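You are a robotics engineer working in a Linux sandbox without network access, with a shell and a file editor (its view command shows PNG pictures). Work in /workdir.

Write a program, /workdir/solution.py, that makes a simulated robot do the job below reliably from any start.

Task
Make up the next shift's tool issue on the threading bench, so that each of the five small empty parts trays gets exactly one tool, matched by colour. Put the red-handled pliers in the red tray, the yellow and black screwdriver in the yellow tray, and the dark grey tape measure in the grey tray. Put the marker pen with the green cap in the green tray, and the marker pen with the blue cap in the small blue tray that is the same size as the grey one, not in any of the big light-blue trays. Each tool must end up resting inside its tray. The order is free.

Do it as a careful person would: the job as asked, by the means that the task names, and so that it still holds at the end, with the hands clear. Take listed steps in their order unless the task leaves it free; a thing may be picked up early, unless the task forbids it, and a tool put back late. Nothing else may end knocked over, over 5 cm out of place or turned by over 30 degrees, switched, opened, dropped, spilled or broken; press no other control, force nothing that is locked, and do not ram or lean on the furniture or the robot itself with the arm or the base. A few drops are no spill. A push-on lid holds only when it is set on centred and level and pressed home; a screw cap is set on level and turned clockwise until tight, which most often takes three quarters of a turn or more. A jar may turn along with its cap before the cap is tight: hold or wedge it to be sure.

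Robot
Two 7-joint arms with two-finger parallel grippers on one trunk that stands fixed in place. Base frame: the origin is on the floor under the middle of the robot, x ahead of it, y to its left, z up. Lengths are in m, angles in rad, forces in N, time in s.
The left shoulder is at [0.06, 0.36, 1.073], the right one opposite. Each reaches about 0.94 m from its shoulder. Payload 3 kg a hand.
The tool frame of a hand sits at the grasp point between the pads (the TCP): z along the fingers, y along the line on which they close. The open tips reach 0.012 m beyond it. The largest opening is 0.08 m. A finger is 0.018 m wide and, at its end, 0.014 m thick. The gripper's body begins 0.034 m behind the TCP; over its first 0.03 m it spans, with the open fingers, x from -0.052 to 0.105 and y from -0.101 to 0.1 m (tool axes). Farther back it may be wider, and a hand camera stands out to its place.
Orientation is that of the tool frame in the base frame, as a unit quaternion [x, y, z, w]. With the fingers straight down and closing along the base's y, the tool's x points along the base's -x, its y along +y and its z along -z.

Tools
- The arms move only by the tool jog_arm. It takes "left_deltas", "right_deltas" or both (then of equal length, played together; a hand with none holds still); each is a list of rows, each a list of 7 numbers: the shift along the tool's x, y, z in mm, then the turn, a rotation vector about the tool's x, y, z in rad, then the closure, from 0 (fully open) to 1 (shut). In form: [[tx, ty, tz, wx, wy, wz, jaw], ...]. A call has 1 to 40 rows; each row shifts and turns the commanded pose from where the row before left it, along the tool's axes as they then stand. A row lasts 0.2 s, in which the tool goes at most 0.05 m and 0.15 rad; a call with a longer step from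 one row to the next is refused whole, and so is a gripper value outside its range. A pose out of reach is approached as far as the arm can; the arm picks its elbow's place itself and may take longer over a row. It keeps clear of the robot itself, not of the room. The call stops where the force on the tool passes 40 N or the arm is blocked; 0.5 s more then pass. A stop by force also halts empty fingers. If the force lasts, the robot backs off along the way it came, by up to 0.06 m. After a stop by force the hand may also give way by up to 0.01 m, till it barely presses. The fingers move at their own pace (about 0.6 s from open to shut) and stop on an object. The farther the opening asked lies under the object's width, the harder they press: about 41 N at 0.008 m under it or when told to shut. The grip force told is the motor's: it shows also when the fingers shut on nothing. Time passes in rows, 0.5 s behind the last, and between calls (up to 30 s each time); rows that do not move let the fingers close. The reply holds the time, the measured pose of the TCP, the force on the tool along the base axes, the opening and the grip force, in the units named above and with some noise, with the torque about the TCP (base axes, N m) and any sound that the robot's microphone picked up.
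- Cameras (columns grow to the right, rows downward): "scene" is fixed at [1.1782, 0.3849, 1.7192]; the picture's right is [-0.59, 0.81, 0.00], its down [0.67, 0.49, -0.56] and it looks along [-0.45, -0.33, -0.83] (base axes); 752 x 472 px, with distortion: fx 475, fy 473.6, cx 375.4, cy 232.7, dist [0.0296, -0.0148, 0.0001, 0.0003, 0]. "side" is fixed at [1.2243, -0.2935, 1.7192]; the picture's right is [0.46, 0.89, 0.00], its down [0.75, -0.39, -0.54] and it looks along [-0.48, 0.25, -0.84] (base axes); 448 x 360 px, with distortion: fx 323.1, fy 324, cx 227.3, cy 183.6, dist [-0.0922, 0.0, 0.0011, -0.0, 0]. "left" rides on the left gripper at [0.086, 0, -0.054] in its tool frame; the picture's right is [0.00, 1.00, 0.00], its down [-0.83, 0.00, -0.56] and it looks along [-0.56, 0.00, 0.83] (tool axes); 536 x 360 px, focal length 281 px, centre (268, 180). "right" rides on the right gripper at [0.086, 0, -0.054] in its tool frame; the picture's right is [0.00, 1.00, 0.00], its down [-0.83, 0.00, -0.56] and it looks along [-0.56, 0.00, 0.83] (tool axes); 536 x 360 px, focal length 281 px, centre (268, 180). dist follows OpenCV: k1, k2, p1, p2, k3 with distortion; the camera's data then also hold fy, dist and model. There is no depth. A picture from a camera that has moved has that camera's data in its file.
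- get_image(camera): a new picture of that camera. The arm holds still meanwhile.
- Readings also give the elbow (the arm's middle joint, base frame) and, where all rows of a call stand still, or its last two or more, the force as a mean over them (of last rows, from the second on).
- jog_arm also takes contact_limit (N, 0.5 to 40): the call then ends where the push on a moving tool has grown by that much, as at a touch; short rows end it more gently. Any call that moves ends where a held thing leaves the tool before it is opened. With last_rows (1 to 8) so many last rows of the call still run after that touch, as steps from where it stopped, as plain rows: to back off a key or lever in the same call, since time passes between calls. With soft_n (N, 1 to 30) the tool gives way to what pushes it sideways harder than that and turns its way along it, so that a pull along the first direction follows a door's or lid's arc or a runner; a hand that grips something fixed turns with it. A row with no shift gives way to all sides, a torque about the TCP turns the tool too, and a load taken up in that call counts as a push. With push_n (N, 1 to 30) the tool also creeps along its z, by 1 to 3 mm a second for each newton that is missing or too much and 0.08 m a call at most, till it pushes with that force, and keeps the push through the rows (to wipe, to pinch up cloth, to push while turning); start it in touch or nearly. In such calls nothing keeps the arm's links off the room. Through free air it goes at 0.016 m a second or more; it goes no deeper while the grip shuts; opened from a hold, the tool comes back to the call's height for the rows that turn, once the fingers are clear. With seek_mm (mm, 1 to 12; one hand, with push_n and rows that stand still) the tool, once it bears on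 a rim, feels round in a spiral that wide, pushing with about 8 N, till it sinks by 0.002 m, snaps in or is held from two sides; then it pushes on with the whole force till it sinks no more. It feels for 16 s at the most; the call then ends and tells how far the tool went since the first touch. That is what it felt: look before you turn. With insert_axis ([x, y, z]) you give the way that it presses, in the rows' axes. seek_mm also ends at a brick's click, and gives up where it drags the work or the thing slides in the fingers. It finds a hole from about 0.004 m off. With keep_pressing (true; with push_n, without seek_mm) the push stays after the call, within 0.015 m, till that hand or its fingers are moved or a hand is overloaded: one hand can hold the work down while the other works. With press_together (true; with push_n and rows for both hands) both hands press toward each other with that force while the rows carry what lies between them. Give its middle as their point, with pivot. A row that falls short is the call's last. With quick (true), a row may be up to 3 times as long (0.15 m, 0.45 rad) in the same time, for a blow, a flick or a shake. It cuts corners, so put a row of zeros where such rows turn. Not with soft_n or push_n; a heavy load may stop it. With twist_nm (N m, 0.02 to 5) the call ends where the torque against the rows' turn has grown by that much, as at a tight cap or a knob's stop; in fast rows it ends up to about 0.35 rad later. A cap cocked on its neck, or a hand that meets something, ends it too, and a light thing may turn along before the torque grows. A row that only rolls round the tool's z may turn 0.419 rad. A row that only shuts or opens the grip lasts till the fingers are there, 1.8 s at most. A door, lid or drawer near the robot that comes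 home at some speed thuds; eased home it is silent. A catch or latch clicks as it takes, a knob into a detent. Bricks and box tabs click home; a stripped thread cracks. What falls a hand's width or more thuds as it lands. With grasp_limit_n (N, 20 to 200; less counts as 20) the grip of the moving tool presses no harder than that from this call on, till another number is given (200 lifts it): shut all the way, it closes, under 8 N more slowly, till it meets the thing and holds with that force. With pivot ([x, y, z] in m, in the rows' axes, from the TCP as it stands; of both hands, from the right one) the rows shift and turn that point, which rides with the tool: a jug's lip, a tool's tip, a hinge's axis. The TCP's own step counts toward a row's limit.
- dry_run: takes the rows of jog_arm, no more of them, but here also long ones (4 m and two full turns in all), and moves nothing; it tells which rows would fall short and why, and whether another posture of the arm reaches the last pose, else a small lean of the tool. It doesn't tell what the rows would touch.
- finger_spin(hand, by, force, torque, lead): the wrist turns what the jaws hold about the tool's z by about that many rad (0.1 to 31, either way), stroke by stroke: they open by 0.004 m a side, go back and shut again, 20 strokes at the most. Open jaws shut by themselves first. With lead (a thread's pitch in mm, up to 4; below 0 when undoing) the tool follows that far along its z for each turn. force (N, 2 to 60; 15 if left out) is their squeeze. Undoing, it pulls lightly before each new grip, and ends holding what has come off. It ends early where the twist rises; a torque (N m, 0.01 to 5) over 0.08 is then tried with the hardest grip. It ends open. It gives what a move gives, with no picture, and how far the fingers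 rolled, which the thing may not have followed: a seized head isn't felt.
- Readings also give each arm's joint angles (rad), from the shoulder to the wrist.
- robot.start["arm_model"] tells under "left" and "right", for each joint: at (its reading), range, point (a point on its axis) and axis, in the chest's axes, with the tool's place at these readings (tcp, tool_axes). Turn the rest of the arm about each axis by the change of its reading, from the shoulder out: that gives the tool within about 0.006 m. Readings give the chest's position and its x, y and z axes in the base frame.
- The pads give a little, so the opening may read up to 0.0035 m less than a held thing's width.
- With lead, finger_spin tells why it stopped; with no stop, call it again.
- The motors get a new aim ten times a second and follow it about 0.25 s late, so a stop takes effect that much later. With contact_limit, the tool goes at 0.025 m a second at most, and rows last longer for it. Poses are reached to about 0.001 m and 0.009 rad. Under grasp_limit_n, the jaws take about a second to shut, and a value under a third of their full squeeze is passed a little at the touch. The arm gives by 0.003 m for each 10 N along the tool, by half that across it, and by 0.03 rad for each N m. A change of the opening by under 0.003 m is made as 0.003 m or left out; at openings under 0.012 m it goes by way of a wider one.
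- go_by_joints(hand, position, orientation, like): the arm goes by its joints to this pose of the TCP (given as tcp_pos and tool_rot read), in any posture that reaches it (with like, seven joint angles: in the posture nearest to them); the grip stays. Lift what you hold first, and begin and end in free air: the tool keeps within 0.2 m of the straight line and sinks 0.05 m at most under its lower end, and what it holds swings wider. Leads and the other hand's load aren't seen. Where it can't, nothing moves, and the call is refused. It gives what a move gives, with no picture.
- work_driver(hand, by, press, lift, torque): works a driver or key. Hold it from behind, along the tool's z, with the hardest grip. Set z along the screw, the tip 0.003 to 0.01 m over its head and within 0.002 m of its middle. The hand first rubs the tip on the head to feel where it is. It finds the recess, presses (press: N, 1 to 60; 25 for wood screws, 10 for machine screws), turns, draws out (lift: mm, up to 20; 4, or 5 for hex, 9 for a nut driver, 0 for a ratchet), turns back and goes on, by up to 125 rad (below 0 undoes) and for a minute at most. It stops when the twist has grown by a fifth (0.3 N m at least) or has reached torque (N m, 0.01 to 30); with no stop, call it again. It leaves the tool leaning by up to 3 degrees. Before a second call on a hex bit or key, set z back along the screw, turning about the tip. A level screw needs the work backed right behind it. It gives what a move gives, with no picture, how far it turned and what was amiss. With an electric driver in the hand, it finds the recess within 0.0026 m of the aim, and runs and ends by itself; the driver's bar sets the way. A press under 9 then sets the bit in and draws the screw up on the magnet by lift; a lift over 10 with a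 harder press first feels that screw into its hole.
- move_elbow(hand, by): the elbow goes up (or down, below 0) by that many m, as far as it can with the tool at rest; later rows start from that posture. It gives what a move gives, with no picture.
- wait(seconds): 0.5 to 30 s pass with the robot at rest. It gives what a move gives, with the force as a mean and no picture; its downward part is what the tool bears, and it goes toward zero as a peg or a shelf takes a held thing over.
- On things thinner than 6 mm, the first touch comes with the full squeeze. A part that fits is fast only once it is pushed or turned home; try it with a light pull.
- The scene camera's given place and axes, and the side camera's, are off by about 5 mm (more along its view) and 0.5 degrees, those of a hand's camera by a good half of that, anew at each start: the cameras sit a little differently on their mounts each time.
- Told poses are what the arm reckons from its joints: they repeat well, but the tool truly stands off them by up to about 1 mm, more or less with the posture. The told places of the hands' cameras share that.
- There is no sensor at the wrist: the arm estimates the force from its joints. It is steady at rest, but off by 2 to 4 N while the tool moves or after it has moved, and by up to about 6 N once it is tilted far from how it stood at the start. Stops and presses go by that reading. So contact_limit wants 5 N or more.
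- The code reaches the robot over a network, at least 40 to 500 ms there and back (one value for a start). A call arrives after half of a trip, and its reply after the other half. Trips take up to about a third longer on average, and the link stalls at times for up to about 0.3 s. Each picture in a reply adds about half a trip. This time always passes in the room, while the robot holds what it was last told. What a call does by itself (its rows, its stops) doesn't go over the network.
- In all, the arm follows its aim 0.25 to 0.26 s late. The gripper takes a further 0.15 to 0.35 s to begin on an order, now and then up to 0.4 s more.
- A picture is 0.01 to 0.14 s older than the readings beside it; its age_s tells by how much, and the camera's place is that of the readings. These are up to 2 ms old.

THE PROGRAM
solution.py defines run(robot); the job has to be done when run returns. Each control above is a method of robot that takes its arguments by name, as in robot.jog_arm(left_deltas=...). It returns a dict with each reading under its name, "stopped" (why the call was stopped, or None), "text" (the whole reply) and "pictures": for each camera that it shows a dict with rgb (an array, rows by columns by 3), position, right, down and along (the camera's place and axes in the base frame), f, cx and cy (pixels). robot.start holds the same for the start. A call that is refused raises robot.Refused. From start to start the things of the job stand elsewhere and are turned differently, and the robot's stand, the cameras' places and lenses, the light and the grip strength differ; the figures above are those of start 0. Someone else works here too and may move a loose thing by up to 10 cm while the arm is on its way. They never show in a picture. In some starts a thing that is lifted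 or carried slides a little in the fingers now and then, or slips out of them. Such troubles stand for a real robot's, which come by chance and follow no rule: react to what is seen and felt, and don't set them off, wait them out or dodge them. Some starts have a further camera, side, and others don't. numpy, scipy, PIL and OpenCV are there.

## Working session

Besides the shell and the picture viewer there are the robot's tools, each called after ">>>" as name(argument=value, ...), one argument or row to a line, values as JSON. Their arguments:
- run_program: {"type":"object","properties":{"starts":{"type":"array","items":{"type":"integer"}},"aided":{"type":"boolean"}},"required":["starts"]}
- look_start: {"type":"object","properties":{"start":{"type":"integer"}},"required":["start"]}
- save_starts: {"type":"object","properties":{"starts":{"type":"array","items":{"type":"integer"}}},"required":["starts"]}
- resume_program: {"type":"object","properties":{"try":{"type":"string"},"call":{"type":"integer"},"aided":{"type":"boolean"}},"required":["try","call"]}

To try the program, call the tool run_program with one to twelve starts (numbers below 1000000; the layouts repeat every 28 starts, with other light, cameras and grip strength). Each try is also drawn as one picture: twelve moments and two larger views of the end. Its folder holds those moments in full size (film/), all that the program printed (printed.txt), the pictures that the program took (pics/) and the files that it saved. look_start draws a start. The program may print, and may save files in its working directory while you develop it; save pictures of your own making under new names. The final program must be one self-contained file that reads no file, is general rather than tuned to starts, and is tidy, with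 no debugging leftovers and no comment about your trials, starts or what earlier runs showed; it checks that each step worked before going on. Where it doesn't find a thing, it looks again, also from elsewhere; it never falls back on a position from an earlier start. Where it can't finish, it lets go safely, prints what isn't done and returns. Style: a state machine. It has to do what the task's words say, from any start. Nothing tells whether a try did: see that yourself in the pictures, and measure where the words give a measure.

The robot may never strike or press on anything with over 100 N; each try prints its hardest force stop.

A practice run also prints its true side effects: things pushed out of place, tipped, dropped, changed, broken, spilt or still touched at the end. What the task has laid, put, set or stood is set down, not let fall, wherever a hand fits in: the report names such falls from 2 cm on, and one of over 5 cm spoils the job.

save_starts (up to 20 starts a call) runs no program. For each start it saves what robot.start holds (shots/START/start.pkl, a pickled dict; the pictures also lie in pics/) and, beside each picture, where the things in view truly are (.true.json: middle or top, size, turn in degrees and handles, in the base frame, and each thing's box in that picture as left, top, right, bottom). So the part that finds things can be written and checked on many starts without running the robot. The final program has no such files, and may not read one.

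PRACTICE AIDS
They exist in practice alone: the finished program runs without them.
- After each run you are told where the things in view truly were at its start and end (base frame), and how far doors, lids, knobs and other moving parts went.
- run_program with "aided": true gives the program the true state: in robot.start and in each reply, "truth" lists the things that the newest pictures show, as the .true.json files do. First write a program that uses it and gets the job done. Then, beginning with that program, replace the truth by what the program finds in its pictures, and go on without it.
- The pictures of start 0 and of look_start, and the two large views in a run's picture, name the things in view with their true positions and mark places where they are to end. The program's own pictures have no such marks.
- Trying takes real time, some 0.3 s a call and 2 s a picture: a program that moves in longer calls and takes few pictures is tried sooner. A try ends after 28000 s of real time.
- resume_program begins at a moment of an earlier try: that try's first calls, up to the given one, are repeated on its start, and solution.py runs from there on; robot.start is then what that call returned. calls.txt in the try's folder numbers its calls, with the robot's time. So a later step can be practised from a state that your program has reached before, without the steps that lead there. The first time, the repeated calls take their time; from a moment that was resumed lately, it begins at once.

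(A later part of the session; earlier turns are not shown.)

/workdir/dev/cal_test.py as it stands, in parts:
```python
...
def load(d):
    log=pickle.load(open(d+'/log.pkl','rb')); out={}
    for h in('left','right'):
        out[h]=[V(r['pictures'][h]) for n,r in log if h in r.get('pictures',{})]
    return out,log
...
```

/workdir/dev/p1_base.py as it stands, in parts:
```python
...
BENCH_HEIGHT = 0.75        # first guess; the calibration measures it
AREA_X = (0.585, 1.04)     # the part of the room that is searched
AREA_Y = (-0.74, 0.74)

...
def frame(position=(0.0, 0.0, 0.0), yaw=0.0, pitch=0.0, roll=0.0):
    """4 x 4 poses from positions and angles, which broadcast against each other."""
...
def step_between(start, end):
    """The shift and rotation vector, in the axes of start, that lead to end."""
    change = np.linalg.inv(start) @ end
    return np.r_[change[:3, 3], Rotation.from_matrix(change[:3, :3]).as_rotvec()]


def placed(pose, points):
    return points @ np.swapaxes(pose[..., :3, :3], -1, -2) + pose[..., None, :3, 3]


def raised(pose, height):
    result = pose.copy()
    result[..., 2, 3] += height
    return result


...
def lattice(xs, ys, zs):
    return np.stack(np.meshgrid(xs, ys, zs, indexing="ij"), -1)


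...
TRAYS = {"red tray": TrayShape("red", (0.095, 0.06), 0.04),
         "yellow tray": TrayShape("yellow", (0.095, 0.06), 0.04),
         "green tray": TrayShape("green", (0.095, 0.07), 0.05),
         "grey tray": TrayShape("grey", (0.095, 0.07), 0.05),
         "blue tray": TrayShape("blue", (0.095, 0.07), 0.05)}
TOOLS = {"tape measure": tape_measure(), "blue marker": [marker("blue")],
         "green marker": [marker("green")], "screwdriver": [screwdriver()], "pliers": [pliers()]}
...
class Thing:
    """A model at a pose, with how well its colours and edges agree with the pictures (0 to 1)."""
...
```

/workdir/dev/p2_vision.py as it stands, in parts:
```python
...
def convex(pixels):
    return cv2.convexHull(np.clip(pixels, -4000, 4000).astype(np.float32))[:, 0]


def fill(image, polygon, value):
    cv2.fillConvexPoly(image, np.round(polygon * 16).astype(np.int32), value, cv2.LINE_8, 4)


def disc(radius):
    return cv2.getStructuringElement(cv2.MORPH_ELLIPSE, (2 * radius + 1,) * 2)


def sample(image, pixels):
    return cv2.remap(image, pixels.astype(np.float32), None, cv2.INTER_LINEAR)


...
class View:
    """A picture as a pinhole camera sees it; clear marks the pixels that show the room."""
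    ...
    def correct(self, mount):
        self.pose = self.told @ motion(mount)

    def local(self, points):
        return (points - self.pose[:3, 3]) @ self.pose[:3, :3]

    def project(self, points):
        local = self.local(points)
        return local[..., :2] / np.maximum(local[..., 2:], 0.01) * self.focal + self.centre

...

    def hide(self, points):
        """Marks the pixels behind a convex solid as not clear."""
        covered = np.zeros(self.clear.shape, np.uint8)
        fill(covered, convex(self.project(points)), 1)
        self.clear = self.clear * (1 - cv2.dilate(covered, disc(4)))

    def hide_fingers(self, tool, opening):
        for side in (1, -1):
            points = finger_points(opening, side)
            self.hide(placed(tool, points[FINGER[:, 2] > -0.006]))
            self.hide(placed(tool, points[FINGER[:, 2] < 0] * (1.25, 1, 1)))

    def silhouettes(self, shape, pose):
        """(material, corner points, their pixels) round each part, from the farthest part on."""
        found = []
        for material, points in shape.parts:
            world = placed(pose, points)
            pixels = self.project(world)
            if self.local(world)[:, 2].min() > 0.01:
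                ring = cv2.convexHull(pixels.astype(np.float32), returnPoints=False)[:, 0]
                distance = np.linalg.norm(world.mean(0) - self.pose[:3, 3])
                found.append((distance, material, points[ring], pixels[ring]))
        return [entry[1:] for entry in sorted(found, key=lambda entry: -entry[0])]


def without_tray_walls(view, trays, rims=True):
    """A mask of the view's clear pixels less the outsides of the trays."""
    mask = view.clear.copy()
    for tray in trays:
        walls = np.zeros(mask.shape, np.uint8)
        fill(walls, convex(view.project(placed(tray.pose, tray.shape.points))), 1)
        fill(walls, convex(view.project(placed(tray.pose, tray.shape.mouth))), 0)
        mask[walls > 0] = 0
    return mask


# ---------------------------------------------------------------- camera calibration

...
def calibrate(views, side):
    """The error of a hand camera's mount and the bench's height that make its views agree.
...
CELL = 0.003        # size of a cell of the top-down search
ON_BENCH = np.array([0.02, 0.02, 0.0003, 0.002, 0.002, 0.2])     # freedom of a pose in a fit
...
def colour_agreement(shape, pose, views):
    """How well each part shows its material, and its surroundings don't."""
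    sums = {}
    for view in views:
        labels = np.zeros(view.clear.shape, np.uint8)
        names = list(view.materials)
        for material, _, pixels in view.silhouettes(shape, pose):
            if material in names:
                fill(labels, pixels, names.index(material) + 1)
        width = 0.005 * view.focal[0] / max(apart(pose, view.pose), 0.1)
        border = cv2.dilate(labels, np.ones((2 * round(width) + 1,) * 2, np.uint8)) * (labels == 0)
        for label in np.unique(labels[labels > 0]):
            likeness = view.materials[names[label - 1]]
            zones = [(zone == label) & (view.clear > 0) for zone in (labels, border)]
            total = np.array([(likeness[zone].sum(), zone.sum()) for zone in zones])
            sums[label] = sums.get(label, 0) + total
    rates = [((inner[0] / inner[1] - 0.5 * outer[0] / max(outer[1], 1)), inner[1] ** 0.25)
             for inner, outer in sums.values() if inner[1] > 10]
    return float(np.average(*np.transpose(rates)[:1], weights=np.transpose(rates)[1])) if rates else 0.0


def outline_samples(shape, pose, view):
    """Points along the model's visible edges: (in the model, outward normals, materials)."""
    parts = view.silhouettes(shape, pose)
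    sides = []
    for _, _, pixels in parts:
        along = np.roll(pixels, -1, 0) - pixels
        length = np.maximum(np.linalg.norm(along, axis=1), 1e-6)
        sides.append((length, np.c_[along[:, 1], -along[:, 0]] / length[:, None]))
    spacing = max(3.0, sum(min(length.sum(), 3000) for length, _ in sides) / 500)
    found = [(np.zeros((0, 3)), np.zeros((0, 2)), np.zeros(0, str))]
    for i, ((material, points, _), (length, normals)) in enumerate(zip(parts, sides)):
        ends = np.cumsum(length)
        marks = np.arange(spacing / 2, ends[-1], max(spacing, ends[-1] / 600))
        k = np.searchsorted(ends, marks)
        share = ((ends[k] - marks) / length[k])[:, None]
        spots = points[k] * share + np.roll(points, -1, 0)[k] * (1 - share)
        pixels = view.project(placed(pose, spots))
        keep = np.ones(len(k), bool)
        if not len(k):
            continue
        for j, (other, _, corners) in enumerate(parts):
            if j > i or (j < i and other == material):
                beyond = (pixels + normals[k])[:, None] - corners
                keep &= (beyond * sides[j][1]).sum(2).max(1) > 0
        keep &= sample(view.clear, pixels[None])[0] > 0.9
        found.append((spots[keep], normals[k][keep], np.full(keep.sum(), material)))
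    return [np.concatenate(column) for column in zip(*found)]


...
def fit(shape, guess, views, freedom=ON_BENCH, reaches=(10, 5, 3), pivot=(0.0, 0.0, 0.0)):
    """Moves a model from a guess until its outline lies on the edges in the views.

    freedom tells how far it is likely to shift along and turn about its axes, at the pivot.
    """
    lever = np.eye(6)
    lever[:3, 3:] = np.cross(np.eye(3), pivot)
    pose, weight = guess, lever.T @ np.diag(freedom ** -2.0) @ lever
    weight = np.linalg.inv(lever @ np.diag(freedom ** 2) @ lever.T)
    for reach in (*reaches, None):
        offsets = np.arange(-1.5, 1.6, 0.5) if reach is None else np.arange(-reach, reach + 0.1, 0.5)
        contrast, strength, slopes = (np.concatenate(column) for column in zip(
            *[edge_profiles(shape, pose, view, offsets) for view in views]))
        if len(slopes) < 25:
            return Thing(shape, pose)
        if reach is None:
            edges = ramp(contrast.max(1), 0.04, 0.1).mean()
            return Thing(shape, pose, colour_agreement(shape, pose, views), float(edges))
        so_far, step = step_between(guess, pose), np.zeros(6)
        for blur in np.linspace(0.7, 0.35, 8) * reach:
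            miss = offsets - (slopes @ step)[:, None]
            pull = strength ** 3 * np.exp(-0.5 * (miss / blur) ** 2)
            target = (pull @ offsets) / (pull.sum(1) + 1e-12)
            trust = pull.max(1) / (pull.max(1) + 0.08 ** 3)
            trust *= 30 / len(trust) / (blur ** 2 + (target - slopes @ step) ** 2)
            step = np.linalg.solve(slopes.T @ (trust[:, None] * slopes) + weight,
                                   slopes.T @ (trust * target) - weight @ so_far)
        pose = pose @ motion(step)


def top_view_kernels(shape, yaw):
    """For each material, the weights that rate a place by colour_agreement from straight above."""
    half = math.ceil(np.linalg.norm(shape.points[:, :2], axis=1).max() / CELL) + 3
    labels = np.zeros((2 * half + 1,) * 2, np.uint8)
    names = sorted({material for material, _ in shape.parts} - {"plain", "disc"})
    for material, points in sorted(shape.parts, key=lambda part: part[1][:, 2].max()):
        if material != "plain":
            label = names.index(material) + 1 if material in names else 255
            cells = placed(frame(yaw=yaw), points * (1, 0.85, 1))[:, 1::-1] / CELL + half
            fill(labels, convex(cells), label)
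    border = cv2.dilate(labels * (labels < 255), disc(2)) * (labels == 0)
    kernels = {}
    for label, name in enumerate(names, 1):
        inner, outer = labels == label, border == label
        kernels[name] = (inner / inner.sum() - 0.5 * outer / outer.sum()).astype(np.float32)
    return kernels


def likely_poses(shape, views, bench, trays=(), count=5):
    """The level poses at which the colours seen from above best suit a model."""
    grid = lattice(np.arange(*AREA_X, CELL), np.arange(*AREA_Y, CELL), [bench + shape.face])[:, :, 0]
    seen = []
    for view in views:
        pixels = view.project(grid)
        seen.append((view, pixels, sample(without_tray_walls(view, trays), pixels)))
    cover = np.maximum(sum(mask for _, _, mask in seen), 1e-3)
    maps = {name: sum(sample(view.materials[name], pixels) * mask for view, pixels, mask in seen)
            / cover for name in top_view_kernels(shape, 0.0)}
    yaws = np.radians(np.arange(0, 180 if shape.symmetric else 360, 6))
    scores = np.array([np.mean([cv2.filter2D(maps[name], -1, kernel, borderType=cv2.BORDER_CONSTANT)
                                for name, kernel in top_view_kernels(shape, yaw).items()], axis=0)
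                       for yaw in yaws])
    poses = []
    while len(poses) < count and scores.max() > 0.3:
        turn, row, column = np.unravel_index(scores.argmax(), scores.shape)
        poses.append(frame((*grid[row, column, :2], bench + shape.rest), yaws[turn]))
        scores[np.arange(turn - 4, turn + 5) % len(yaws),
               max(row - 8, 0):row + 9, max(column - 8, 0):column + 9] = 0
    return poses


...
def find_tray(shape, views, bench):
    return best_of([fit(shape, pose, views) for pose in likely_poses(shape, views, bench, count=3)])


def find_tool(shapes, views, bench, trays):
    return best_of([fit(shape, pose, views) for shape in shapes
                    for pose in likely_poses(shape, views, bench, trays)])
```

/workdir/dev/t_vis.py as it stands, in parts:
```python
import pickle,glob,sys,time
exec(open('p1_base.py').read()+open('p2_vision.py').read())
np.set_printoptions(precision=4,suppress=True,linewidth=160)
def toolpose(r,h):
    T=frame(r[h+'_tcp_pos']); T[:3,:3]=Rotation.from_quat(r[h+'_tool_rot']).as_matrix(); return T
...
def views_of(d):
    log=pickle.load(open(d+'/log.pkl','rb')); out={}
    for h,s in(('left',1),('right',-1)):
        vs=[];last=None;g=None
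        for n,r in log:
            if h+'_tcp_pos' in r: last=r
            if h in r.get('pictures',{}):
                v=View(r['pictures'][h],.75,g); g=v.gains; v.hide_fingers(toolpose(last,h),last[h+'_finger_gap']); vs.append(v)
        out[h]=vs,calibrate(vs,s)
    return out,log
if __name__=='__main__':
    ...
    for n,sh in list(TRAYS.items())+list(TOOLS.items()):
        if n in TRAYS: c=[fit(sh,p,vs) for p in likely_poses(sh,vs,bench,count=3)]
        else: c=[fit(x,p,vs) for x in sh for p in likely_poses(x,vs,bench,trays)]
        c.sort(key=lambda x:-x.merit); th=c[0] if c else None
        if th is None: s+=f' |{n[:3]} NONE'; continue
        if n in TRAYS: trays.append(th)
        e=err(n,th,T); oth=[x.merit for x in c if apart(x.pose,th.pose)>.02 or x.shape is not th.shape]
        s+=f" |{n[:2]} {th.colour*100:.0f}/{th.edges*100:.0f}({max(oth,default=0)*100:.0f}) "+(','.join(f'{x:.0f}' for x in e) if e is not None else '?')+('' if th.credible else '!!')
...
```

View /workdir/start0/pics/000_scene.png

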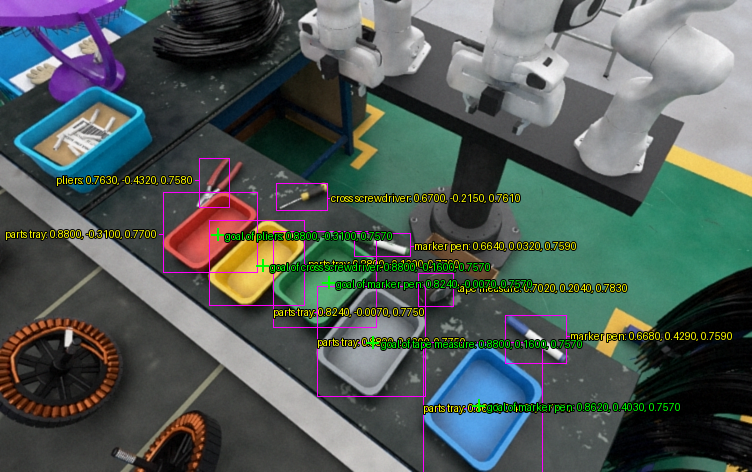

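```bash
cd /workdir; ls runs/007_start34 runs/007_start34/pics runs/008_start13/pics; ls shots/3 shots/3/pics; cat shots/3/pics/*scene.true.json | head -c 1800; cat dev/env.py
```

```text
runs/007_start34:
calls.txt
film
film.png
log.pkl
pics
printed.txt
solution.py

runs/007_start34/pics:
000_left.json
000_left.png
000_right.json
000_right.png
000_scene.json
000_scene.png
000_side.json
000_side.png
002_left.json
002_left.png
003_right.json
003_right.png
006_left.json
006_left.png
007_right.json
007_right.png
010_left.json
010_left.png
011_right.json
011_right.png
013_left.json
013_left.png
014_right.json
014_right.png

runs/008_start13/pics:
000_left.json
000_left.png
000_right.json
000_right.png
000_scene.json
000_scene.png
000_side.json
000_side.png
006_right.json
006_right.png
009_right.json
009_right.png
013_right.json
013_right.png
015_right.json
015_right.png
019_right.json
019_right.png
022_right.json
022_right.png
029_right.json
029_right.png
033_right.json
033_right.png
037_right.json
037_right.png
039_right.json
039_right.png
043_right.json
043_right.png
046_right.json
046_right.png
054_left.json
054_left.png
058_left.json
058_left.png
062_left.json
062_left.png
064_left.json
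064_left.png
068_left.json
068_left.png
071_left.json
071_left.png
078_left.json
078_left.png
082_left.json
082_left.png
086_left.json
086_left.png
088_left.json
088_left.png
092_left.json
092_left.png
095_left.json
095_left.png
099_left.json
099_left.png
104_right.json
104_right.png
105_scene.json
105_scene.png
shots/3:
pics
start.pkl

shots/3/pics:
000_left.json
000_left.png
000_left.true.json
000_right.json
000_right.png
000_right.true.json
000_scene.json
000_scene.png
000_scene.true.json
000_side.json
000_side.png
000_side.true.json
{"time_s": 0.0, "things": [{"name": "pliers", "centre": [0.806, -0.445, 0.758], "size": [0.173, 0.04, 0.016], "yaw": -153.0, "tilt": 1, "foot_top_z": [0.748, 0.767], "handles": [[0.845, -0.433, 0.757]], "box": [228, 359, 319, 379]}, {"name": "parts tray", "centre": [0.88, -0.31, 0.77], "size": [0.19, 0.12, 0.04], "yaw": 0.0, "tilt": 0, "foot_top_z": [0.75, 0.79], "box": [297, 294, 409, 394]}, {"name": "cross screwdriver", "centre": [0.756, 0.039, 0.761], "size": [0.143, 0.024, 0.022], "yaw": -90.0, "tilt": 0, "foot_top_z": [0.75, 0.772], "handles": [[0.756, 0.079, 0.76]], "box": [399, 212, 439, 245]}, {"name": "parts tray", "centre": [0.88, -0.16, 0.77], "size": [0.19, 0.12, 0.04], "yaw": 0.0, "tilt": 0, "foot_top_z": [0.75, 0.79], "box": [353, 256, 457, 338]}, {"name": "marker pen", "centre": [0.71, 0.115, 0.759], "size": [0.135, 0.02, 0.018], "yaw": 81.0, "tilt": 0, "foot_top_z": [0.75, 0.768], "box": [401, 195, 444, 221]}, {"name": "parts tray", "centre": [0.88, 0.0, 0.775], "size": [0.19, 0.14, 0.05], "yaw": 0.0, "tilt": 0, "foot_top_z": [0.75, 0.8], "box": [400, 217, 503, 299]}, {"name": "tape measure", "centre": [0.633, 0.222, 0.783], "size": [0.072, 0.032, 0.067], "yaw": 118.0, "tilt": 1, "foot_top_z": [0.75, 0.817], "box": [419, 157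, 436, 188]}, {"name": "parts tray", "centre": [0.88, 0.16, 0.775], "size": [0.19, 0.14, 0.05], "yaw": 0.0, "tilt": 0, "foot_top_z": [0.75, 0.8], "box": [442, 188, 539, 260]}, {"name": "marker pen", "centre": [0.718, 0.278, 0.759], "size": [0.135, 0.02, 0.018], "yaw": -104.0, "tilt": 0, "foot_top_z": [0.75, 0.768], "box": [442, 172, 482, 192]}, {"name": "parts tray", "centre": [0.932, 0.359, 0.775], "size": [0.19, 0.14, 0.05], "yaw": 77.0, "tilt": 0, "foot_top_z": [0.75, 0.8], "box": [504, 166, 595, 228]}]}import pickle,json,glob,numpy as np,cv2
xs=np.arange(.2,1.15,.01); ys=np.arange(.5,1.0,.01); zs=np.arange(.76,1.2,.01)
G=np.stack(np.meshgrid(xs,ys,zs,indexing='ij'),-1); G2=G*[1,-1,1]
cnt=np.zeros(G.shape[:3]); seen=cnt.copy(); c2=cnt.copy(); s2=cnt.copy()
for i in range(28):
    s=pickle.load(open(f'../shots/{i}/start.pkl','rb'))
    ty=[t['centre'][1] for f in glob.glob(f'../shots/{i}/pics/*.true.json') for t in json.load(open(f))['things'] if t['name']=='parts tray' and t['centre'][0]==.88 and t['yaw']==0]
    if not ty: continue
    sh=[d for d in (-.05,0,.05) if all(min(abs(y-d-n) for n in(-.31,-.16,0,.16,.32))<.002 for y in ty)][0]
    for c,p in s['pictures'].items():
        im=cv2.blur(p['rgb'],(3,3)).astype(int); H,W=im.shape[:2]
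        for g,cn,se,side in((G,cnt,seen,1),(G2,c2,s2,-1)):
            d=g+[0,sh,0]-p['position']; z=d@p['along']; x=d@p['right']/z; y=d@p['down']/z
            k=p.get('dist',[0,0]); r=x*x+y*y; f=1+k[0]*r+k[1]*r*r
            u=(x*f*p['f']+p['cx']).astype(int); v=(y*f*p['f']+p['cy']).astype(int); ok=(z>.05)&(u>=0)&(u<W)&(v>=0)&(v<H)&(r<1.3)
            if c in('left','right'): ok&=v<255
            px=im[v.clip(0,H-1),u.clip(0,W-1)]
            if side>0: free=((px[...,1]-px[...,0]>35)&(px[...,1]>80))|((px[...,2]-px[...,0]>60))|(px.min(-1)>150)
            else: free=~((px[...,2]-px[...,0]>40)|(px[...,0]>110))
            cn+=ok&free; se+=ok
for name,cn,se,th in(('left rack',cnt,seen,.07),('right blue tray',c2,s2,.12)):
    occ=(cn<=th*se)&(se>12); print(name)
    for j in range(8,34,2):
        col=occ[:,j,:]; print(f'{ys[j]:.2f}',' '.join(f'{int(round(zs[np.where(col[i])[0].max()]*100)):3d}' if col[i].any() else '  .' for i in range(20,len(xs),4)))
print('    ',' '.join(f'{int(round(x*100)):3d}' for x in xs[20::4]))
# tape side profile and bench ortho
from cal_test import *
import meas
P='../runs/003_start13/pics/'; c=meas.load('../runs/004_start13/pics/053_left.png'); c2=meas.load(P+'041_left.png')
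out=[]
for cam,yy in((c,-.016),(c2,.016)):
    u,w=np.meshgrid(np.arange(-.05,.05,.0003),np.arange(.08,-.01,-.0003)); a=np.radians(-25)
    Q=np.stack([.669+u*np.cos(a)-yy*np.sin(a),.238+u*np.sin(a)+yy*np.cos(a),.75+w],-1); q=(meas.proj(cam,Q)-.5).astype('f4')
    im=cv2.convertScaleAbs(cv2.remap(cam['rgb'],q,None,cv2.INTER_CUBIC),alpha=1.7)
    im[::33,::3]=(255,255,0); im[::3,::33]=(255,255,0); out.append(im)
vs,log=load('../runs/007_start28'); g=np.stack([*np.meshgrid(.5+.0025*np.arange(240),-.8325+.0025*np.arange(667),indexing='ij'),np.full((240,667),.75)],-1)
o=[cv2.remap(vs[h][-1].rgb,vs[h][-1].proj(g).astype('f4'),None,cv2.INTER_LINEAR) for h in('right','left')]
o=np.where((g[...,1]<0)[...,None],*o)[...,::-1].copy(); o[::40,::2]=255; o[::2,13::40]=255
cv2.imwrite('../v/a.png',np.vstack([np.hstack(out)[:,:667],o]))
```

```bash
cd /workdir/dev; cat > dbg.py <<'E'
from t_vis import *
def draw(v,things,sc=1.0,gain=1.0):
    im=np.clip(v.image*gain*(0.6+0.4*v.clear[...,None]),0,255).astype(np.uint8)[...,::-1]
    im=cv2.resize(im,None,fx=sc,fy=sc,interpolation=cv2.INTER_CUBIC)
    for th in things:
        if th is None: continue
        for m,_,px in v.silhouettes(th.shape,th.pose):
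            cv2.polylines(im,[np.round(((px+.5)*sc-.5)*16).astype(np.int32)],True,(255,0,255),1,cv2.LINE_AA,4)
    return im
def grid(ims,cols,out='../v/a.png'):
    ims=list(ims)
    while len(ims)%cols: ims.append(ims[0]*0)
    cv2.imwrite(out,np.vstack([np.hstack(ims[j:j+cols]) for j in range(0,len(ims),cols)]))
if __name__=='__main__':
  ims=[]
  for n in sys.argv[1:]:
    d=glob.glob(f'../runs/00[67]_start{n}')[0]
    o,log=views_of(d); k=-1 if '007' in d else -2
    vs=[o[h][0][k] for h in o]; bench=np.mean([o[h][1][1] for h in o])
    trays=[find_tray(s,vs,bench) for s in TRAYS.values()]
    tools=[find_tool(s,vs,bench,trays) for s in TOOLS.values()]
    ims+=[draw(v,trays+tools,1.4,1.2) for v in vs]
  grid(ims,2)
E
python dbg.py 34 29
```

```text
(no output)
```

View /workdir/v/a.png

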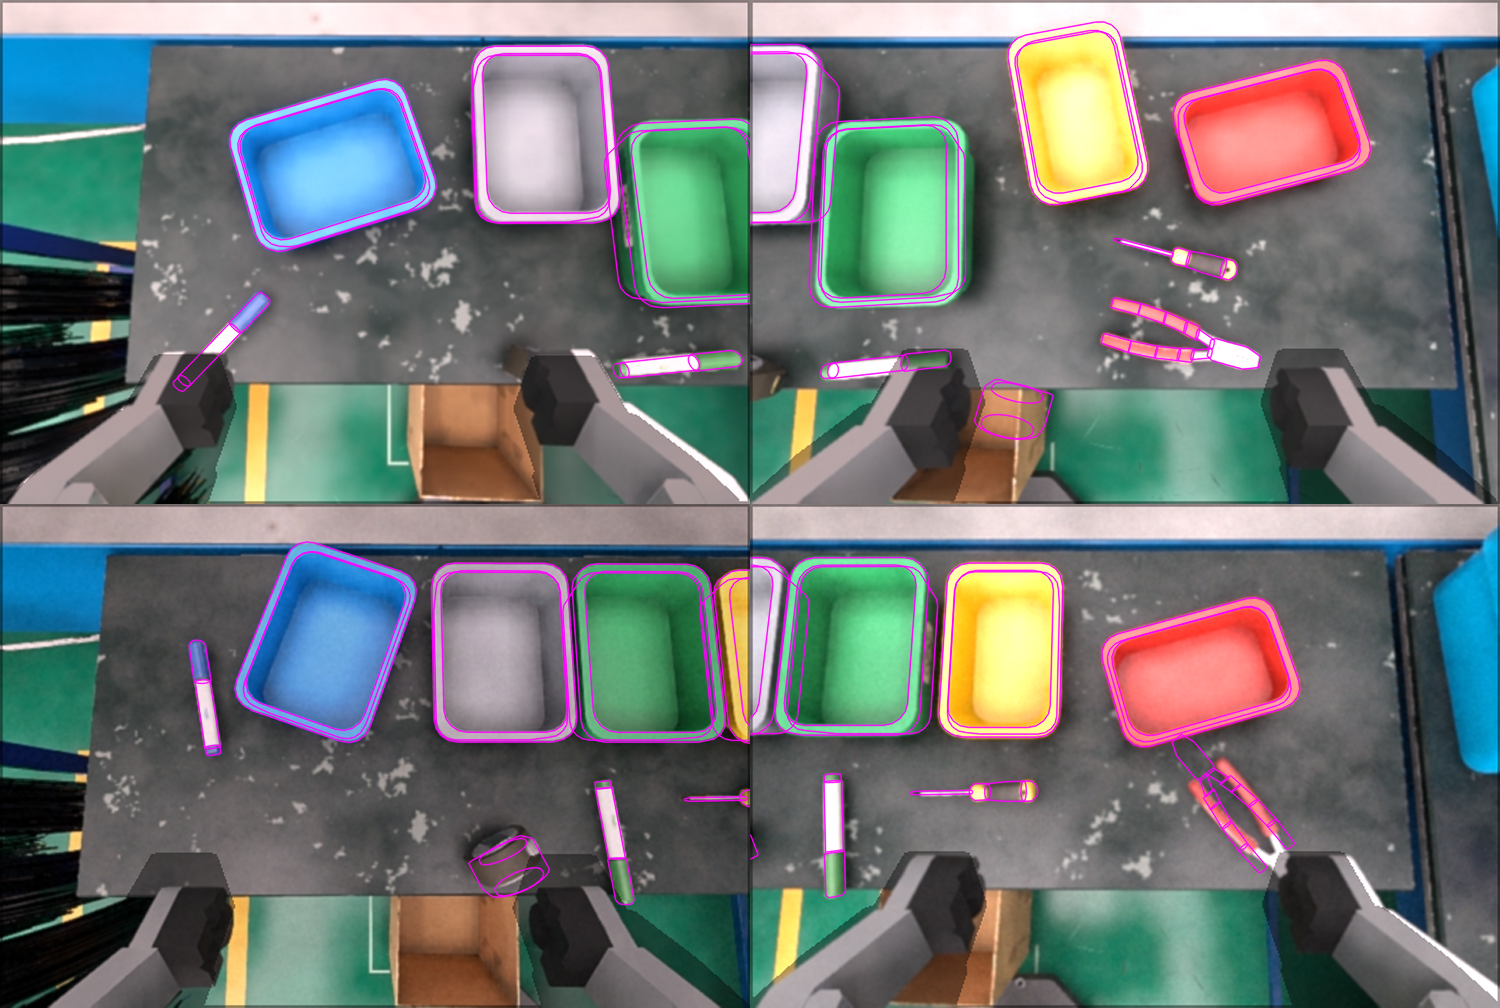

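```bash
cd /workdir/dev; df -h . | tail -1; python - <<'E'
s=open('p2_vision.py').read()
a=s.index('def without_tray_walls'); b=s.index('# ---------------------------------------------------------------- camera calibration')
s=s[:a].rstrip('\n')+'\n\n\n'+s[b:]
s=s.replace('''    def hide(self, points):
        """Marks the pixels behind a convex solid as not clear."""
        covered = np.zeros(self.clear.shape, np.uint8)
        fill(covered, convex(self.project(points)), 1)
        self.clear = self.clear * (1 - cv2.dilate(covered, disc(4)))
''','''    def hide(self, points, hole=None, margin=4):
        """Marks the pixels of a convex solid as not clear, but for those of a hole in it."""
        covered = np.zeros(self.clear.shape, np.uint8)
        fill(covered, convex(self.project(points)), 1)
        if hole is not None:
            fill(covered, convex(self.project(hole)), 0)
        self.clear = self.clear * (1 - cv2.dilate(covered, disc(margin)))

    def hide_walls(self, tray):
        self.hide(placed(tray.pose, tray.shape.points), placed(tray.pose, tray.shape.mouth), 0)
''')
s=s.replace('''    rates = [((inner[0] / inner[1] - 0.5 * outer[0] / max(outer[1], 1)), inner[1] ** 0.25)
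             for inner, outer in sums.values() if inner[1] > 10]
    return float(np.average(*np.transpose(rates)[:1], weights=np.transpose(rates)[1])) if rates else 0.0
''','''    rates = [inner[0] / inner[1] - 0.5 * outer[0] / max(outer[1], 1)
             for inner, outer in sums.values() if inner[1] > 30]
    return math.exp(np.log(np.maximum(rates, 0.02)).mean()) if rates else 0.0
''')
s=s.replace('''        share = ((ends[k] - marks) / length[k])[:, None]
        spots = points[k] * share + np.roll(points, -1, 0)[k] * (1 - share)
        pixels = view.project(placed(pose, spots))
        keep = np.ones(len(k), bool)
        if not len(k):
            continue
''','''        if not len(k):
            continue
        share = ((ends[k] - marks) / length[k])[:, None]
        spots = points[k] * share + np.roll(points, -1, 0)[k] * (1 - share)
        pixels = view.project(placed(pose, spots))
        keep = sample(view.clear, pixels[None])[0] > 0.9
''').replace('''        keep &= sample(view.clear, pixels[None])[0] > 0.9
        found.append''','''        found.append''')
s=s.replace('''    pose, weight = guess, lever.T @ np.diag(freedom ** -2.0) @ lever
    weight = np.linalg.inv(lever @ np.diag(freedom ** 2) @ lever.T)
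''','''    pose, weight = guess, np.linalg.inv(lever @ np.diag(freedom ** 2) @ lever.T)
''')
a=s.index('def top_view_kernels')
s=s[:a]+'''def top_view_kernels(shape, yaw):
    """For each material, the weights that rate a place by its colours from straight above."""
    size = 2 * math.ceil(np.linalg.norm(shape.points[:, :2], axis=1).max() / CELL) + 7
    labels = np.zeros((3 * size,) * 2, np.uint8)
    names = sorted({material for material, _ in shape.parts} - {"plain", "disc"})
    for material, points in sorted(shape.parts, key=lambda part: part[1][:, 2].max()):
        if material != "plain":
            cells = placed(frame(yaw=yaw), points)[:, 1::-1] * 3 / CELL + 3 * size // 2
            fill(labels, convex(cells), names.index(material) + 1 if material in names else 255)
    border = cv2.dilate(labels * (labels < 255), disc(6)) * (labels == 0)
    kernels = {}
    for label, name in enumerate(names, 1):
        inner, outer = labels == label, border == label
        weights = (inner / inner.sum() - 0.5 * outer / outer.sum()).astype(np.float32)
        kernels[name] = weights.reshape(size, 3, size, 3).sum((1, 3))
    return kernels


def likely_poses(shape, views, bench, count):
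    """The level poses at which the colours seen from above best suit a model."""
    xs, ys = np.arange(*AREA_X, CELL), np.arange(*AREA_Y, CELL)
    grid = lattice(xs, ys, [bench + shape.face])[:, :, 0]
    seen = []
    for view in views:
        pixels = view.project(grid)
        nearness = np.linalg.norm(view.local(grid), axis=2).astype(np.float32) ** -6
        seen.append((view, pixels, sample(view.clear, pixels) * nearness))
    cover = np.maximum(sum(weight for _, _, weight in seen), 1e-3)
    maps = {name: sum(sample(view.materials[name], pixels) * weight for view, pixels, weight in seen)
            / cover for name in top_view_kernels(shape, 0.0)}
    yaws = np.radians(np.arange(0, 180 if shape.symmetric else 360, 6))
    scores = []
    for yaw in yaws:
        rates = [cv2.filter2D(maps[name], -1, kernel, borderType=cv2.BORDER_CONSTANT)
                 for name, kernel in top_view_kernels(shape, yaw).items()]
        scores.append(np.maximum(rates, 0.02).prod(0) ** (1 / len(rates)))
    scores = np.array(scores) * (xs > BENCH_X[0])[:, None]
    poses = []
    while len(poses) < count and scores.max() > 0.2:
        turn, row, column = np.unravel_index(scores.argmax(), scores.shape)
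        poses.append(frame((xs[row], ys[column], bench + shape.rest), yaws[turn]))
        scores[np.arange(turn - 4, turn + 5) % len(yaws),
               max(row - 8, 0):row + 9, max(column - 8, 0):column + 9] = 0
    return poses


def best_of(things):
    return max(things, key=lambda thing: thing.merit, default=None)


def refit(thing, views, freedom=ON_BENCH):
    """The best of the fits that begin at a thing's pose and a little to each side of it."""
    shifts = ((0, 0, 0), (0.007, 0, 0), (-0.007, 0, 0), (0, 0.007, 0), (0, -0.007, 0))
    return best_of([fit(thing.shape, thing.pose @ frame(shift), views, freedom) for shift in shifts])
'''
open('p2_vision.py','w').write(s)
s=open('p1_base.py').read()
s=s.replace('''AREA_X = (0.585, 1.04)     # the part of the room that is searched
''','''BENCH_X = (0.61, 1.025)    # its near and far edge
AREA_X = (0.56, 1.06)      # the part of the room that is searched
''')
open('p1_base.py','w').write(s)
s=open('t_vis.py').read()
s=s.replace('''        out[h]=vs,calibrate(vs,s)
''','''        c=calibrate(vs,s); vs=[]
        for n,r in log:
            if h+'_tcp_pos' in r: last=r
            if h in r.get('pictures',{}):
                v=View(r['pictures'][h],.75,g); v.correct(c[0]); v.hide_fingers(toolpose(last,h),last[h+'_finger_gap']); vs.append(v)
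        out[h]=vs,c
''').replace('''likely_poses(sh,vs,bench,count=3)''','likely_poses(sh,vs,bench,3)').replace('likely_poses(x,vs,bench,trays)','likely_poses(x,vs,bench,4)').replace('''        if n in TRAYS: trays.append(th)
''','''        th=refit(th,vs)
        if n in TRAYS: trays.append(th)
        if n=='blue tray': [v.hide_walls(x) for v in vs for x in trays]
''')
open('t_vis.py','w').write(s)
E
python t_vis.py
```

```text
/dev/vda        252G  1.8G   80G   3% /
t2 z0.7499 ends 0.680 -0.572 |re 70/99(0) -1,-1,-0 |ye 83/93(0) 1,-1,-0 |gr 83/91(121) 0,-2,-0 |gr 74/91(109) 1,-1,-0 |bl 78/90(118) 1,-1,-0 |ta 56/100(119) -0,-0,-1 |bl 91/100(136) 1,1,-1 |gr 84/100(119) 0,1,-0 |sc 52/100(121) -2,-0,-1 |pl 71/100(124) 2,1,0 4
22 z0.7496 ends 0.578 -0.672 |re 79/100(0) -1,-2,-0 |ye 92/100(0) 1,-2,-0 |gr 82/99(138) 0,-2,-0 |gr 68/90(136) -0,-1,0 |bl 80/100(127) 0,-1,0 |ta 58/95(134) 0,-1,2 |bl 88/100(110) -0,1,-1 |gr 83/100(117) -0,1,-1 |sc 63/97(133) -2,-2,-1 |pl 64/100(137) -0,-1,-1 4
28 z0.7496 ends 0.630 -0.620 |re 76/100(0) -2,0,0 |ye 73/86(124) -1,-0,-0 |gr 87/100(131) 1,0,-0 |gr 72/93(117) -0,-0,-0 |bl 80/100(110) -0,1,0 |ta 65/89(107) -0,-2,-2 |bl 85/100(126) -1,1,-1 |gr 89/100(102) -0,0,-1 |sc 62/100(0) -2,-1,-1 |pl 64/100(127) 0,0,0 4
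29 z0.7497 ends 0.628 -0.620 |re 80/100(0) -1,-1,0 |ye 83/85(0) -1,1,0 |gr 84/99(128) -1,1,0 |gr 54/88(126) -1,1,0 |bl 87/100(146) -2,-0,-0 |ta 66/100(120) -1,-0,0 |bl 89/100(108) -2,1,-1 |gr 80/100(135) 0,1,-0 |sc 59/98(121) -1,0,-1 |pl 55/84(100) -74,-6,-174 4
31 z0.7494 ends 0.630 -0.624 |re 65/100(0) 3,-0,-0 |ye 78/78(0) 3,2,-0 |gr 74/100(131) 2,0,0 |gr 73/88(141) -0,-2,-0 |bl 80/100(125) -1,-0,0 |ta 56/100(118) -0,1,-3 |bl 91/100(105) 1,1,0 |gr 81/100(85) -2,1,0 |sc 58/99(141) -3,1,-0 |pl 65/100(132) 0,2,0 4
33 z0.7494 ends 0.680 -0.572 |re 81/100(0) 1,1,0 |ye 87/91(144) 1,-1,-0 |gr 89/99(127) 0,-1,-0 |gr 89/94(0) 0,-0,-0 |bl 78/100(137) 1,-0,-0 |ta 62/97(121) -1,1,1 |bl 89/100(124) -2,1,-0 |gr 79/100(146) -1,0,0 |sc 55/100(118) -1,1,2 |pl 68/99(132) 2,-1,-0 4
34 z0.7494 ends 0.580 -0.672 |re 80/100(0) 0,-1,-0 |ye 95/99(0) 1,1,0 |gr 84/100(125) -0,1,0 |gr 78/99(120) -1,-0,-0 |bl 81/100(110) -0,-1,0 |ta 43/84(104) 294,64,18!! |bl 51/57(104) 683,340,-175!! |gr 80/98(118) 0,3,1 |sc 55/100(117) -3,1,0 |pl 65/100(122) 2,0,-0 4
36 z0.7493 ends 0.630 -0.622 |re 79/100(0) -2,1,-0 |ye 87/87(141) 1,1,0 |gr 78/100(125) 1,1,0 |gr 62/87(131) 2,-0,0 |bl 82/100(114) 0,-2,0 |ta 59/99(122) -0,-1,-1 |bl 91/100(107) -2,2,-0 |gr 88/100(107) 0,2,0 |sc 61/100(132) -1,-0,-1 |pl 66/100(126) 2,0,0 4
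37 z0.7503 ends 0.628 -0.622 |re 81/100(0) -1,1,0 |ye 83/88(135) 1,1,-0 |gr 77/100(136) 1,0,0 |gr 72/87(116) 1,-1,0 |bl 79/100(144) -1,-1,-0 |ta 60/91(116) -3,-1,-5 |bl 87/100(120) 1,1,-0 |gr 90/100(112) 1,3,-0 |sc 64/100(140) -1,-0,-1 |pl 65/100(131) 3,-1,-0 4
39 z0.7503 ends 0.580 -0.672 |re 77/100(0) 2,-0,-0 |ye 67/99(0) 1,1,0 |gr 82/99(137) 1,1,0 |gr 82/90(90) -0,-0,0 |bl 84/100(146) -1,-0,0 |ta 57/98(108) -2,-1,2 |bl 78/100(111) -1,2,-0 |gr 82/100(149) -0,2,0 |sc 50/100(135) -3,0,1 |pl 66/100(135) 0,0,-0 4
44 z0.7494 ends 0.628 -0.620 |re 71/100(0) -2,-1,-0 |ye 86/89(0) -1,-1,-0 |gr 83/99(127) -1,-1,-0 |gr 74/88(0) -0,-0,-0 |bl 77/100(143) 0,-0,-0 |ta 63/100(124) -2,-6,-7 |bl 86/100(118) -0,1,-1 |gr 81/100(94) -0,2,-0 |sc 61/100(137) -1,-1,0 |pl 64/100(131) 3,2,-0 4
45 z0.7498 ends 0.680 -0.570 |re 73/100(0) 0,-0,0 |ye 89/92(0) -1,-1,0 |gr 88/100(125) 1,1,-0 |gr 80/89(0) 0,1,0 |bl 75/100(134) -0,-1,1 |ta 46/95(113) 0,2,-6 |bl 84/100(110) -1,0,-0 |gr 88/100(96) -1,2,-0 |sc 63/100(136) -2,-0,-2 |pl 66/100(121) 2,0,0 4
49 z0.7496 ends 0.630 -0.622 |re 85/100(0) 2,-0,-0 |ye 92/93(144) 2,-0,-0 |gr 90/100(133) -1,-0,-0 |gr 81/100(133) -0,0,0 |bl 83/100(117) 0,0,0 |ta 53/98(123) -0,1,-1 |bl 89/100(106) 1,1,-0 |gr 86/100(132) 0,0,-0 |sc 61/100(138) -1,-2,-1 |pl 66/100(133) 2,-1,-0 4
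53 z0.7498 ends 0.630 -0.616 |re 83/100(0) -2,-5,1 |ye 87/91(0) -3,-0,-0 |gr 85/99(129) -1,-1,1 |gr 76/85(137) -0,2,-0 |bl 85/100(0) 0,-1,0 |ta 62/93(84) -1,-1,-2 |bl 89/100(124) 0,1,-0 |gr 74/100(128) -2,-0,-1 |sc 63/99(121) -2,1,-0 |pl 63/100(129) 5,3,-1 4
```

```bash
cd /workdir/dev; cat > t_hand.py <<'E'
from dbg import *
log=pickle.load(open('../runs/008_start13/log.pkl','rb'))
V={};last=None
for i,(n,r) in enumerate(log):
    if 'left_tcp_pos' in r: last=r
    for h in('left','right'):
        if h in r.get('pictures',{}): V[i]=(h,r['pictures'][h],toolpose(last,h),last[h+'_finger_gap'],r.get('truth',[]))
def view(i,m=None):
    h,p,T,g,_=V[i]; v=View(p,.75,G.get(h)); G.setdefault(h,v.gains)
    if m is not None: v.correct(m)
    v.hide_fingers(T,g); return v
G={}
cal={'right':calibrate([view(i) for i in(104,6,29,22,46,13,37)],-1),'left':calibrate([view(i) for i in(99,54,78,71,95,62,86)],1)}
print(cal)
def tp(i,key,near):
    c=[t for t in V[i][4] if key in t['name']]
    t=min(c,key=lambda t:np.linalg.norm(np.array(t['centre'][:2])-near[:2]))
    P=frame(t['centre'],math.radians(t['yaw']))
    if key=='pliers': P=P@frame((0,.0075,0))
    return P,t['tilt']
ims=[]
for name,key,idx in(('pliers','pliers',(6,13,15,22)),('screwdriver','screw',(29,37,39,46)),('tape measure','tape',(54,62,64,71)),('green marker','marker',(78,86,88,95))):
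  sh=TOOLS[name][0]
  for k,i in enumerate(idx):
    v=view(i,cal[V[i][0]][0]); T=V[i][2]; P,tilt=tp(i,key,T[:3,3]); out=[]
    if k in(0,3):
        P[2,3]=.75+sh.rest+(.004 if k==3 else 0)
        th=refit(Thing(sh,P@frame((.004,.004,0),.05)),[v])
    else:
        piv=placed(np.linalg.inv(P),T[None,:3,3])[0]
        th=best_of([fit(sh,P@frame((dx+.004,0,0)),[v],IN_HAND,(16,8,4,3),piv) for dx in(0,-.01,.01)])
    d=step_between(P,th.pose)
    print(name,i,'tilt',tilt,f'{th.colour:.2f} {th.edges:.2f}',(d[:3]*1000).round(1),np.degrees(d[3:]).round(1))
    things=[th]
    if k>=2:
        Q,_=tp(i,'tray',T[:3,3]); Q[2,3]=.75
        if k==2:
            for _,pts in sh.parts: v.hide(placed(th.pose,pts))
        tr=refit(Thing(TRAYS[TRAY_OF[name]],Q@frame((.003,.003,0),.02)),[v]); d=step_between(Q,tr.pose); things.append(tr)
        print('    tray',f'{tr.colour:.2f} {tr.edges:.2f}',(d[:3]*1000).round(1),np.degrees(d[5]).round(1))
    ims.append(draw(v,things,.75,1.1))
grid(ims,4)
vs=[view(99,cal['left'][0]),view(104,cal['right'][0])]
trays=[refit(best_of([fit(s,p,vs) for p in likely_poses(s,vs,.75,3)]),vs) for s in TRAYS.values()]
print([f'{t.colour:.2f} {t.edges:.2f}' for t in trays])
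[v.hide_walls(x) for v in vs for x in trays]
T=V[99][4]+V[104][4]; tools=[]
for n,sh in TOOLS.items():
    c=sorted([fit(x,raised(p,.004),vs) for x in sh for p in likely_poses(x,vs,.75,4)],key=lambda t:-t.merit)
    print(n,[(f'{t.colour:.2f} {t.edges:.2f}',err(n,t,T).round(0)) for t in c[:3]]); tools.append(c[0])
grid([draw(v,tools,1.5) for v in vs],2,'../v/b.png')
E
python t_hand.py
```

```text
Traceback (most recent call last):
  File "/workdir/dev/t_hand.py", line 13, in <module>
    cal={'right':calibrate([view(i) for i in(104,6,29,22,46,13,37)],-1),'left':calibrate([view(i) for i in(99,54,78,71,95,62,86)],1)}
                            ~~~~^^^
  File "/workdir/dev/t_hand.py", line 9, in view
    h,p,T,g,_=V[i]; v=View(p,.75,G.get(h)); G.setdefault(h,v.gains)
              ~^^^
KeyError: 104
```

```bash
cd /workdir/dev; head -12 ../runs/008_start13/calls.txt | cut -c1-150; python - <<'E'
import pickle
log=pickle.load(open('../runs/008_start13/log.pkl','rb'))
print([(i,list(r['pictures'])) for i,(n,r) in enumerate(log) if r.get('pictures')])
print(log[0][1].keys()); print({k:v for k,v in log[0][1]['pictures']['left'].items() if k!='rgb'})
print([r['text'] for n,r in log if r['stopped']][:2])
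E
```

```text
1 1.8 s jog_arm
2 3.6 s jog_arm
3 4.8 s jog_arm
4 5.6 s jog_arm
5 5.7 s get_image
6 6.8 s jog_arm
7 8.8 s jog_arm
8 8.9 s get_image
9 10.2 s jog_arm
10 11.8 s jog_arm
11 11.9 s get_image
12 14.4 s jog_arm
[(0, ['scene', 'right', 'left', 'side']), (5, ['right']), (8, ['right']), (11, ['right']), (13, ['right']), (16, ['right']), (19, ['right']), (25, ['right']), (28, ['right']), (31, ['right']), (33, ['right']), (36, ['right']), (39, ['right']), (46, ['left']), (49, ['left']), (52, ['left']), (54, ['left']), (57, ['left']), (60, ['left']), (66, ['left']), (69, ['left']), (72, ['left']), (74, ['left']), (77, ['left']), (80, ['left']), (83, ['left']), (87, ['right']), (88, ['scene'])]
dict_keys(['stopped', 'text', 'clock', 'left_tcp_pos', 'left_tool_rot', 'left_wrist_force', 'left_moment', 'left_finger_gap', 'left_grasp_force', 'left_joint angles', 'left_elbow', 'right_tcp_pos', 'right_tool_rot', 'right_wrist_force', 'right_moment', 'right_finger_gap', 'right_grasp_force', 'right_joint angles', 'right_elbow', 'chest position', 'chest axes', 'truth', 'pictures', 'arm_model'])
{'position': array([0.4321, 0.2333, 1.0876]), 'right': array([5.5e-03, 1.0e+00, 3.0e-04]), 'down': array([ 0.8253, -0.0047,  0.5647]), 'along': array([ 0.5647, -0.0028, -0.8253]), 'f': 280.9, 'cx': 268.0, 'cy': 180.0, 'age_s': 0.041}
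["clock: 19.3\nleft_tcp_pos: [0.519, 0.2326, 1.034]\nleft_tool_rot: [0.003, 1.0, 0.001, 0.001]\nleft_wrist_force: [-0.1, -1.5, 0.7]\nleft_moment: [0.15, 0.19, -0.22]\nleft_finger_gap: 0.0799\nleft_grasp_force: 0.0\nleft_joint angles: [0.175, -0.169, 0.094, 2.363, 0.017, 0.946, 0.253]\nleft_elbow: [0.0859, 0.3479, 1.398]\nright_tcp_pos: [0.841, -0.4252, 0.7683]\nright_tool_rot: [0.742, -0.67, -0.002, -0.002]\nright_wrist_force: [0.8, -0.4, -1.9]\nright_moment: [-0.17, 0.16, 0.0]\nright_finger_gap: 0.0232\nright_grasp_force: 44.3\nright_joint angles: [-0.176, 1.227, 0.178, 0.897, -0.188, 1.031, -1.693]\nright_elbow: [0.3819, -0.4031, 1.103]\nright joints allow a turn about the tool's z of: [4.014, -2.094]\nchest position: [0.0001, -0.0002, 1.0731]\nchest axes: [[1.0, 0.0, 0.0], [0.0, 1.0, 0.0], [0.0, 0.0, 1.0]]\nstopped in row 14 (right hand): the force on the tool changed by as much as was asked; the commanded pose now lies on the row's line, as far along as the tool got", "clock: 45.1\nleft_tcp_pos: [0.519, 0.2325, 1.034]\nleft_tool_rot: [0.003, 1.0, 0.0, 0.001]\nleft_wrist_force: [0.5, -0.6, 0.2]\nleft_moment: [0.09, 0.22, -0.16]\nleft_finger_gap: 0.0799\nleft_grasp_force: 0.2\nleft_joint angles: [0.173, -0.169, 0.096, 2.363, 0.017, 0.946, 0.253]\nleft_elbow: [0.0859, 0.3479, 1.398]\nright_tcp_pos: [0.8817, -0.1824, 0.7723]\nright_tool_rot: [-0.408, 0.896, -0.015, 0.171]\nright_wrist_force: [-0.1, 0.5, -0.5]\nright_moment: [0.04, -0.01, 0.14]\nright_finger_gap: 0.0223\nright_grasp_force: 43.7\nright_joint angles: [0.145, 1.265, 0.113, 0.92, -0.079, 0.618, -0.639]\nright_elbow: [0.381, -0.304, 1.09]\nright joints allow a turn about the tool's z of: [2.967, -3.316]\nchest position: [0.0001, -0.0002, 1.0731]\nchest axes: [[1.0, 0.0, 0.0], [0.0, 1.0, 0.0], [0.0, 0.0, 1.0]]\nstopped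 in row 14 (right hand): the force on the tool changed by as much as was asked; the commanded pose now lies on the row's line, as far along as the tool got"]
```

```bash
cd /workdir/dev; sed -i 's/(104,6,29,22,46,13,37)/(87,5,25,19,39,11,31)/; s/(99,54,78,71,95,62,86)/(83,46,66,60,80,52,72)/; s/(6,13,15,22)/(5,11,13,19)/; s/(29,37,39,46)/(25,31,33,39)/; s/(54,62,64,71)/(46,52,54,60)/; s/(78,86,88,95)/(66,72,74,80)/; s/view(99,/view(83,/; s/view(104,/view(87,/; s/V\[99\]\[4\]+V\[104\]/V[83][4]+V[87]/' t_hand.py; python t_hand.py
```

```text
{'right': (array([-0.0012, -0.0005,  0.0009, -0.0035,  0.0003,  0.0026]), np.float64(0.7498830351049421)), 'left': (array([-0.0026,  0.0046, -0.0075,  0.0056,  0.0071, -0.007 ]), np.float64(0.7529761876714834))}
pliers 5 tilt 1 0.68 0.98 [ 3.2  0.5 -0. ] [ 0.  -0.   0.1]
pliers 11 tilt 1 0.70 0.92 [-3.   0.6 -3.8] [ 0.2 -2.6 -1.2]
pliers 13 tilt 5 0.88 0.99 [-5.8 -0.2 -4.2] [-0.3 -3.1 -0. ]
    tray 0.93 1.00 [ 0.4  0.4 -0. ] -0.4
pliers 19 tilt 1 0.63 0.93 [ 2.7  0.8 -0. ] [ 0. -0. -0.]
    tray 0.85 1.00 [0.4 0.5 0. ] -0.4
screwdriver 25 tilt 0 0.60 0.97 [-2.3 -0.5 -0.1] [ 0.   0.  -0.6]
screwdriver 31 tilt 1 0.79 0.98 [-1.  -0.6 -3.2] [ 0.   2.9 -0.7]
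screwdriver 33 tilt 20 0.02 0.62 [17.8 -0.9 -1.6] [0.6 2.2 0.6]
    tray 0.91 0.79 [ 0.  -0.5 -0.2] 0.2
screwdriver 39 tilt 22 0.66 0.91 [-1.6  0.7 -0. ] [-0.  0.  1.]
    tray 0.90 0.81 [ 0.2 -0.4 -0.1] -0.3
tape measure 46 tilt 1 0.67 0.95 [-2.3 -1.5  0.1] [-0.   0.  -0.8]
tape measure 52 tilt 1 0.75 0.89 [-1.2 -0.7 -1.2] [-0.5 -1.9  0.6]
tape measure 54 tilt 0 0.70 1.00 [ 0.1 -0.6 -1.4] [ 0.2 -0.5 -0.1]
    tray 0.55 1.00 [-0.6 -0.8  0.5] 0.0
tape measure 60 tilt 1 0.66 0.96 [-1.1 -0.4  0. ] [-0.   0.   0.4]
    tray 0.47 0.89 [-0.5 -0.6  0.4] 0.2
green marker 66 tilt 0 0.89 0.98 [-1.6  1.6  0.1] [-0.   0.  -0.4]
green marker 72 tilt 0 0.82 0.97 [-2.8  2.2  3.6] [ 0.6 -2.1  0.2]
green marker 74 tilt 0 0.60 0.97 [-3.4  1.8  2.6] [ 0.4 -1.4  0.8]
    tray 0.75 0.59 [-4.   1.4  0.2] 0.8
green marker 80 tilt 0 0.70 1.00 [-2.7  0.8  0.1] [-0.   0.   0.6]
    tray 0.71 0.60 [-3.1 -2.8  0. ] -0.1
['0.73 1.00', '0.91 0.91', '0.71 0.99', '0.75 0.93', '0.81 1.00']
tape measure [('0.66 0.95', array([0., 0., 2.])), ('0.58 0.96', array([-1., -2., -9.])), ('0.57 0.91', array([ -2.,  -5., -15.]))]
blue marker [('0.87 1.00', array([ 1.,  2., -0.])), ('0.56 0.65', array([ 160., -701.,  105.])), ('0.47 0.51', array([ 168., -737.,  -89.]))]
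green marker [('0.63 1.00', array([ 0., -1., -1.])), ('0.46 0.41', array([116.,  81., -86.])), ('0.35 0.47', array([113.,  46., -93.]))]
screwdriver [('0.55 0.99', array([-3.,  1.,  2.])), ('0.52 0.71', array([-76.,   5., 172.])), ('0.51 0.61', array([ -70.,  -21., -149.]))]
pliers [('0.63 1.00', array([ 2.,  1., -0.])), ('0.51 0.65', array([-70.,  -5., 171.])), ('0.51 0.58', array([101.,  36.,  -4.]))]
```

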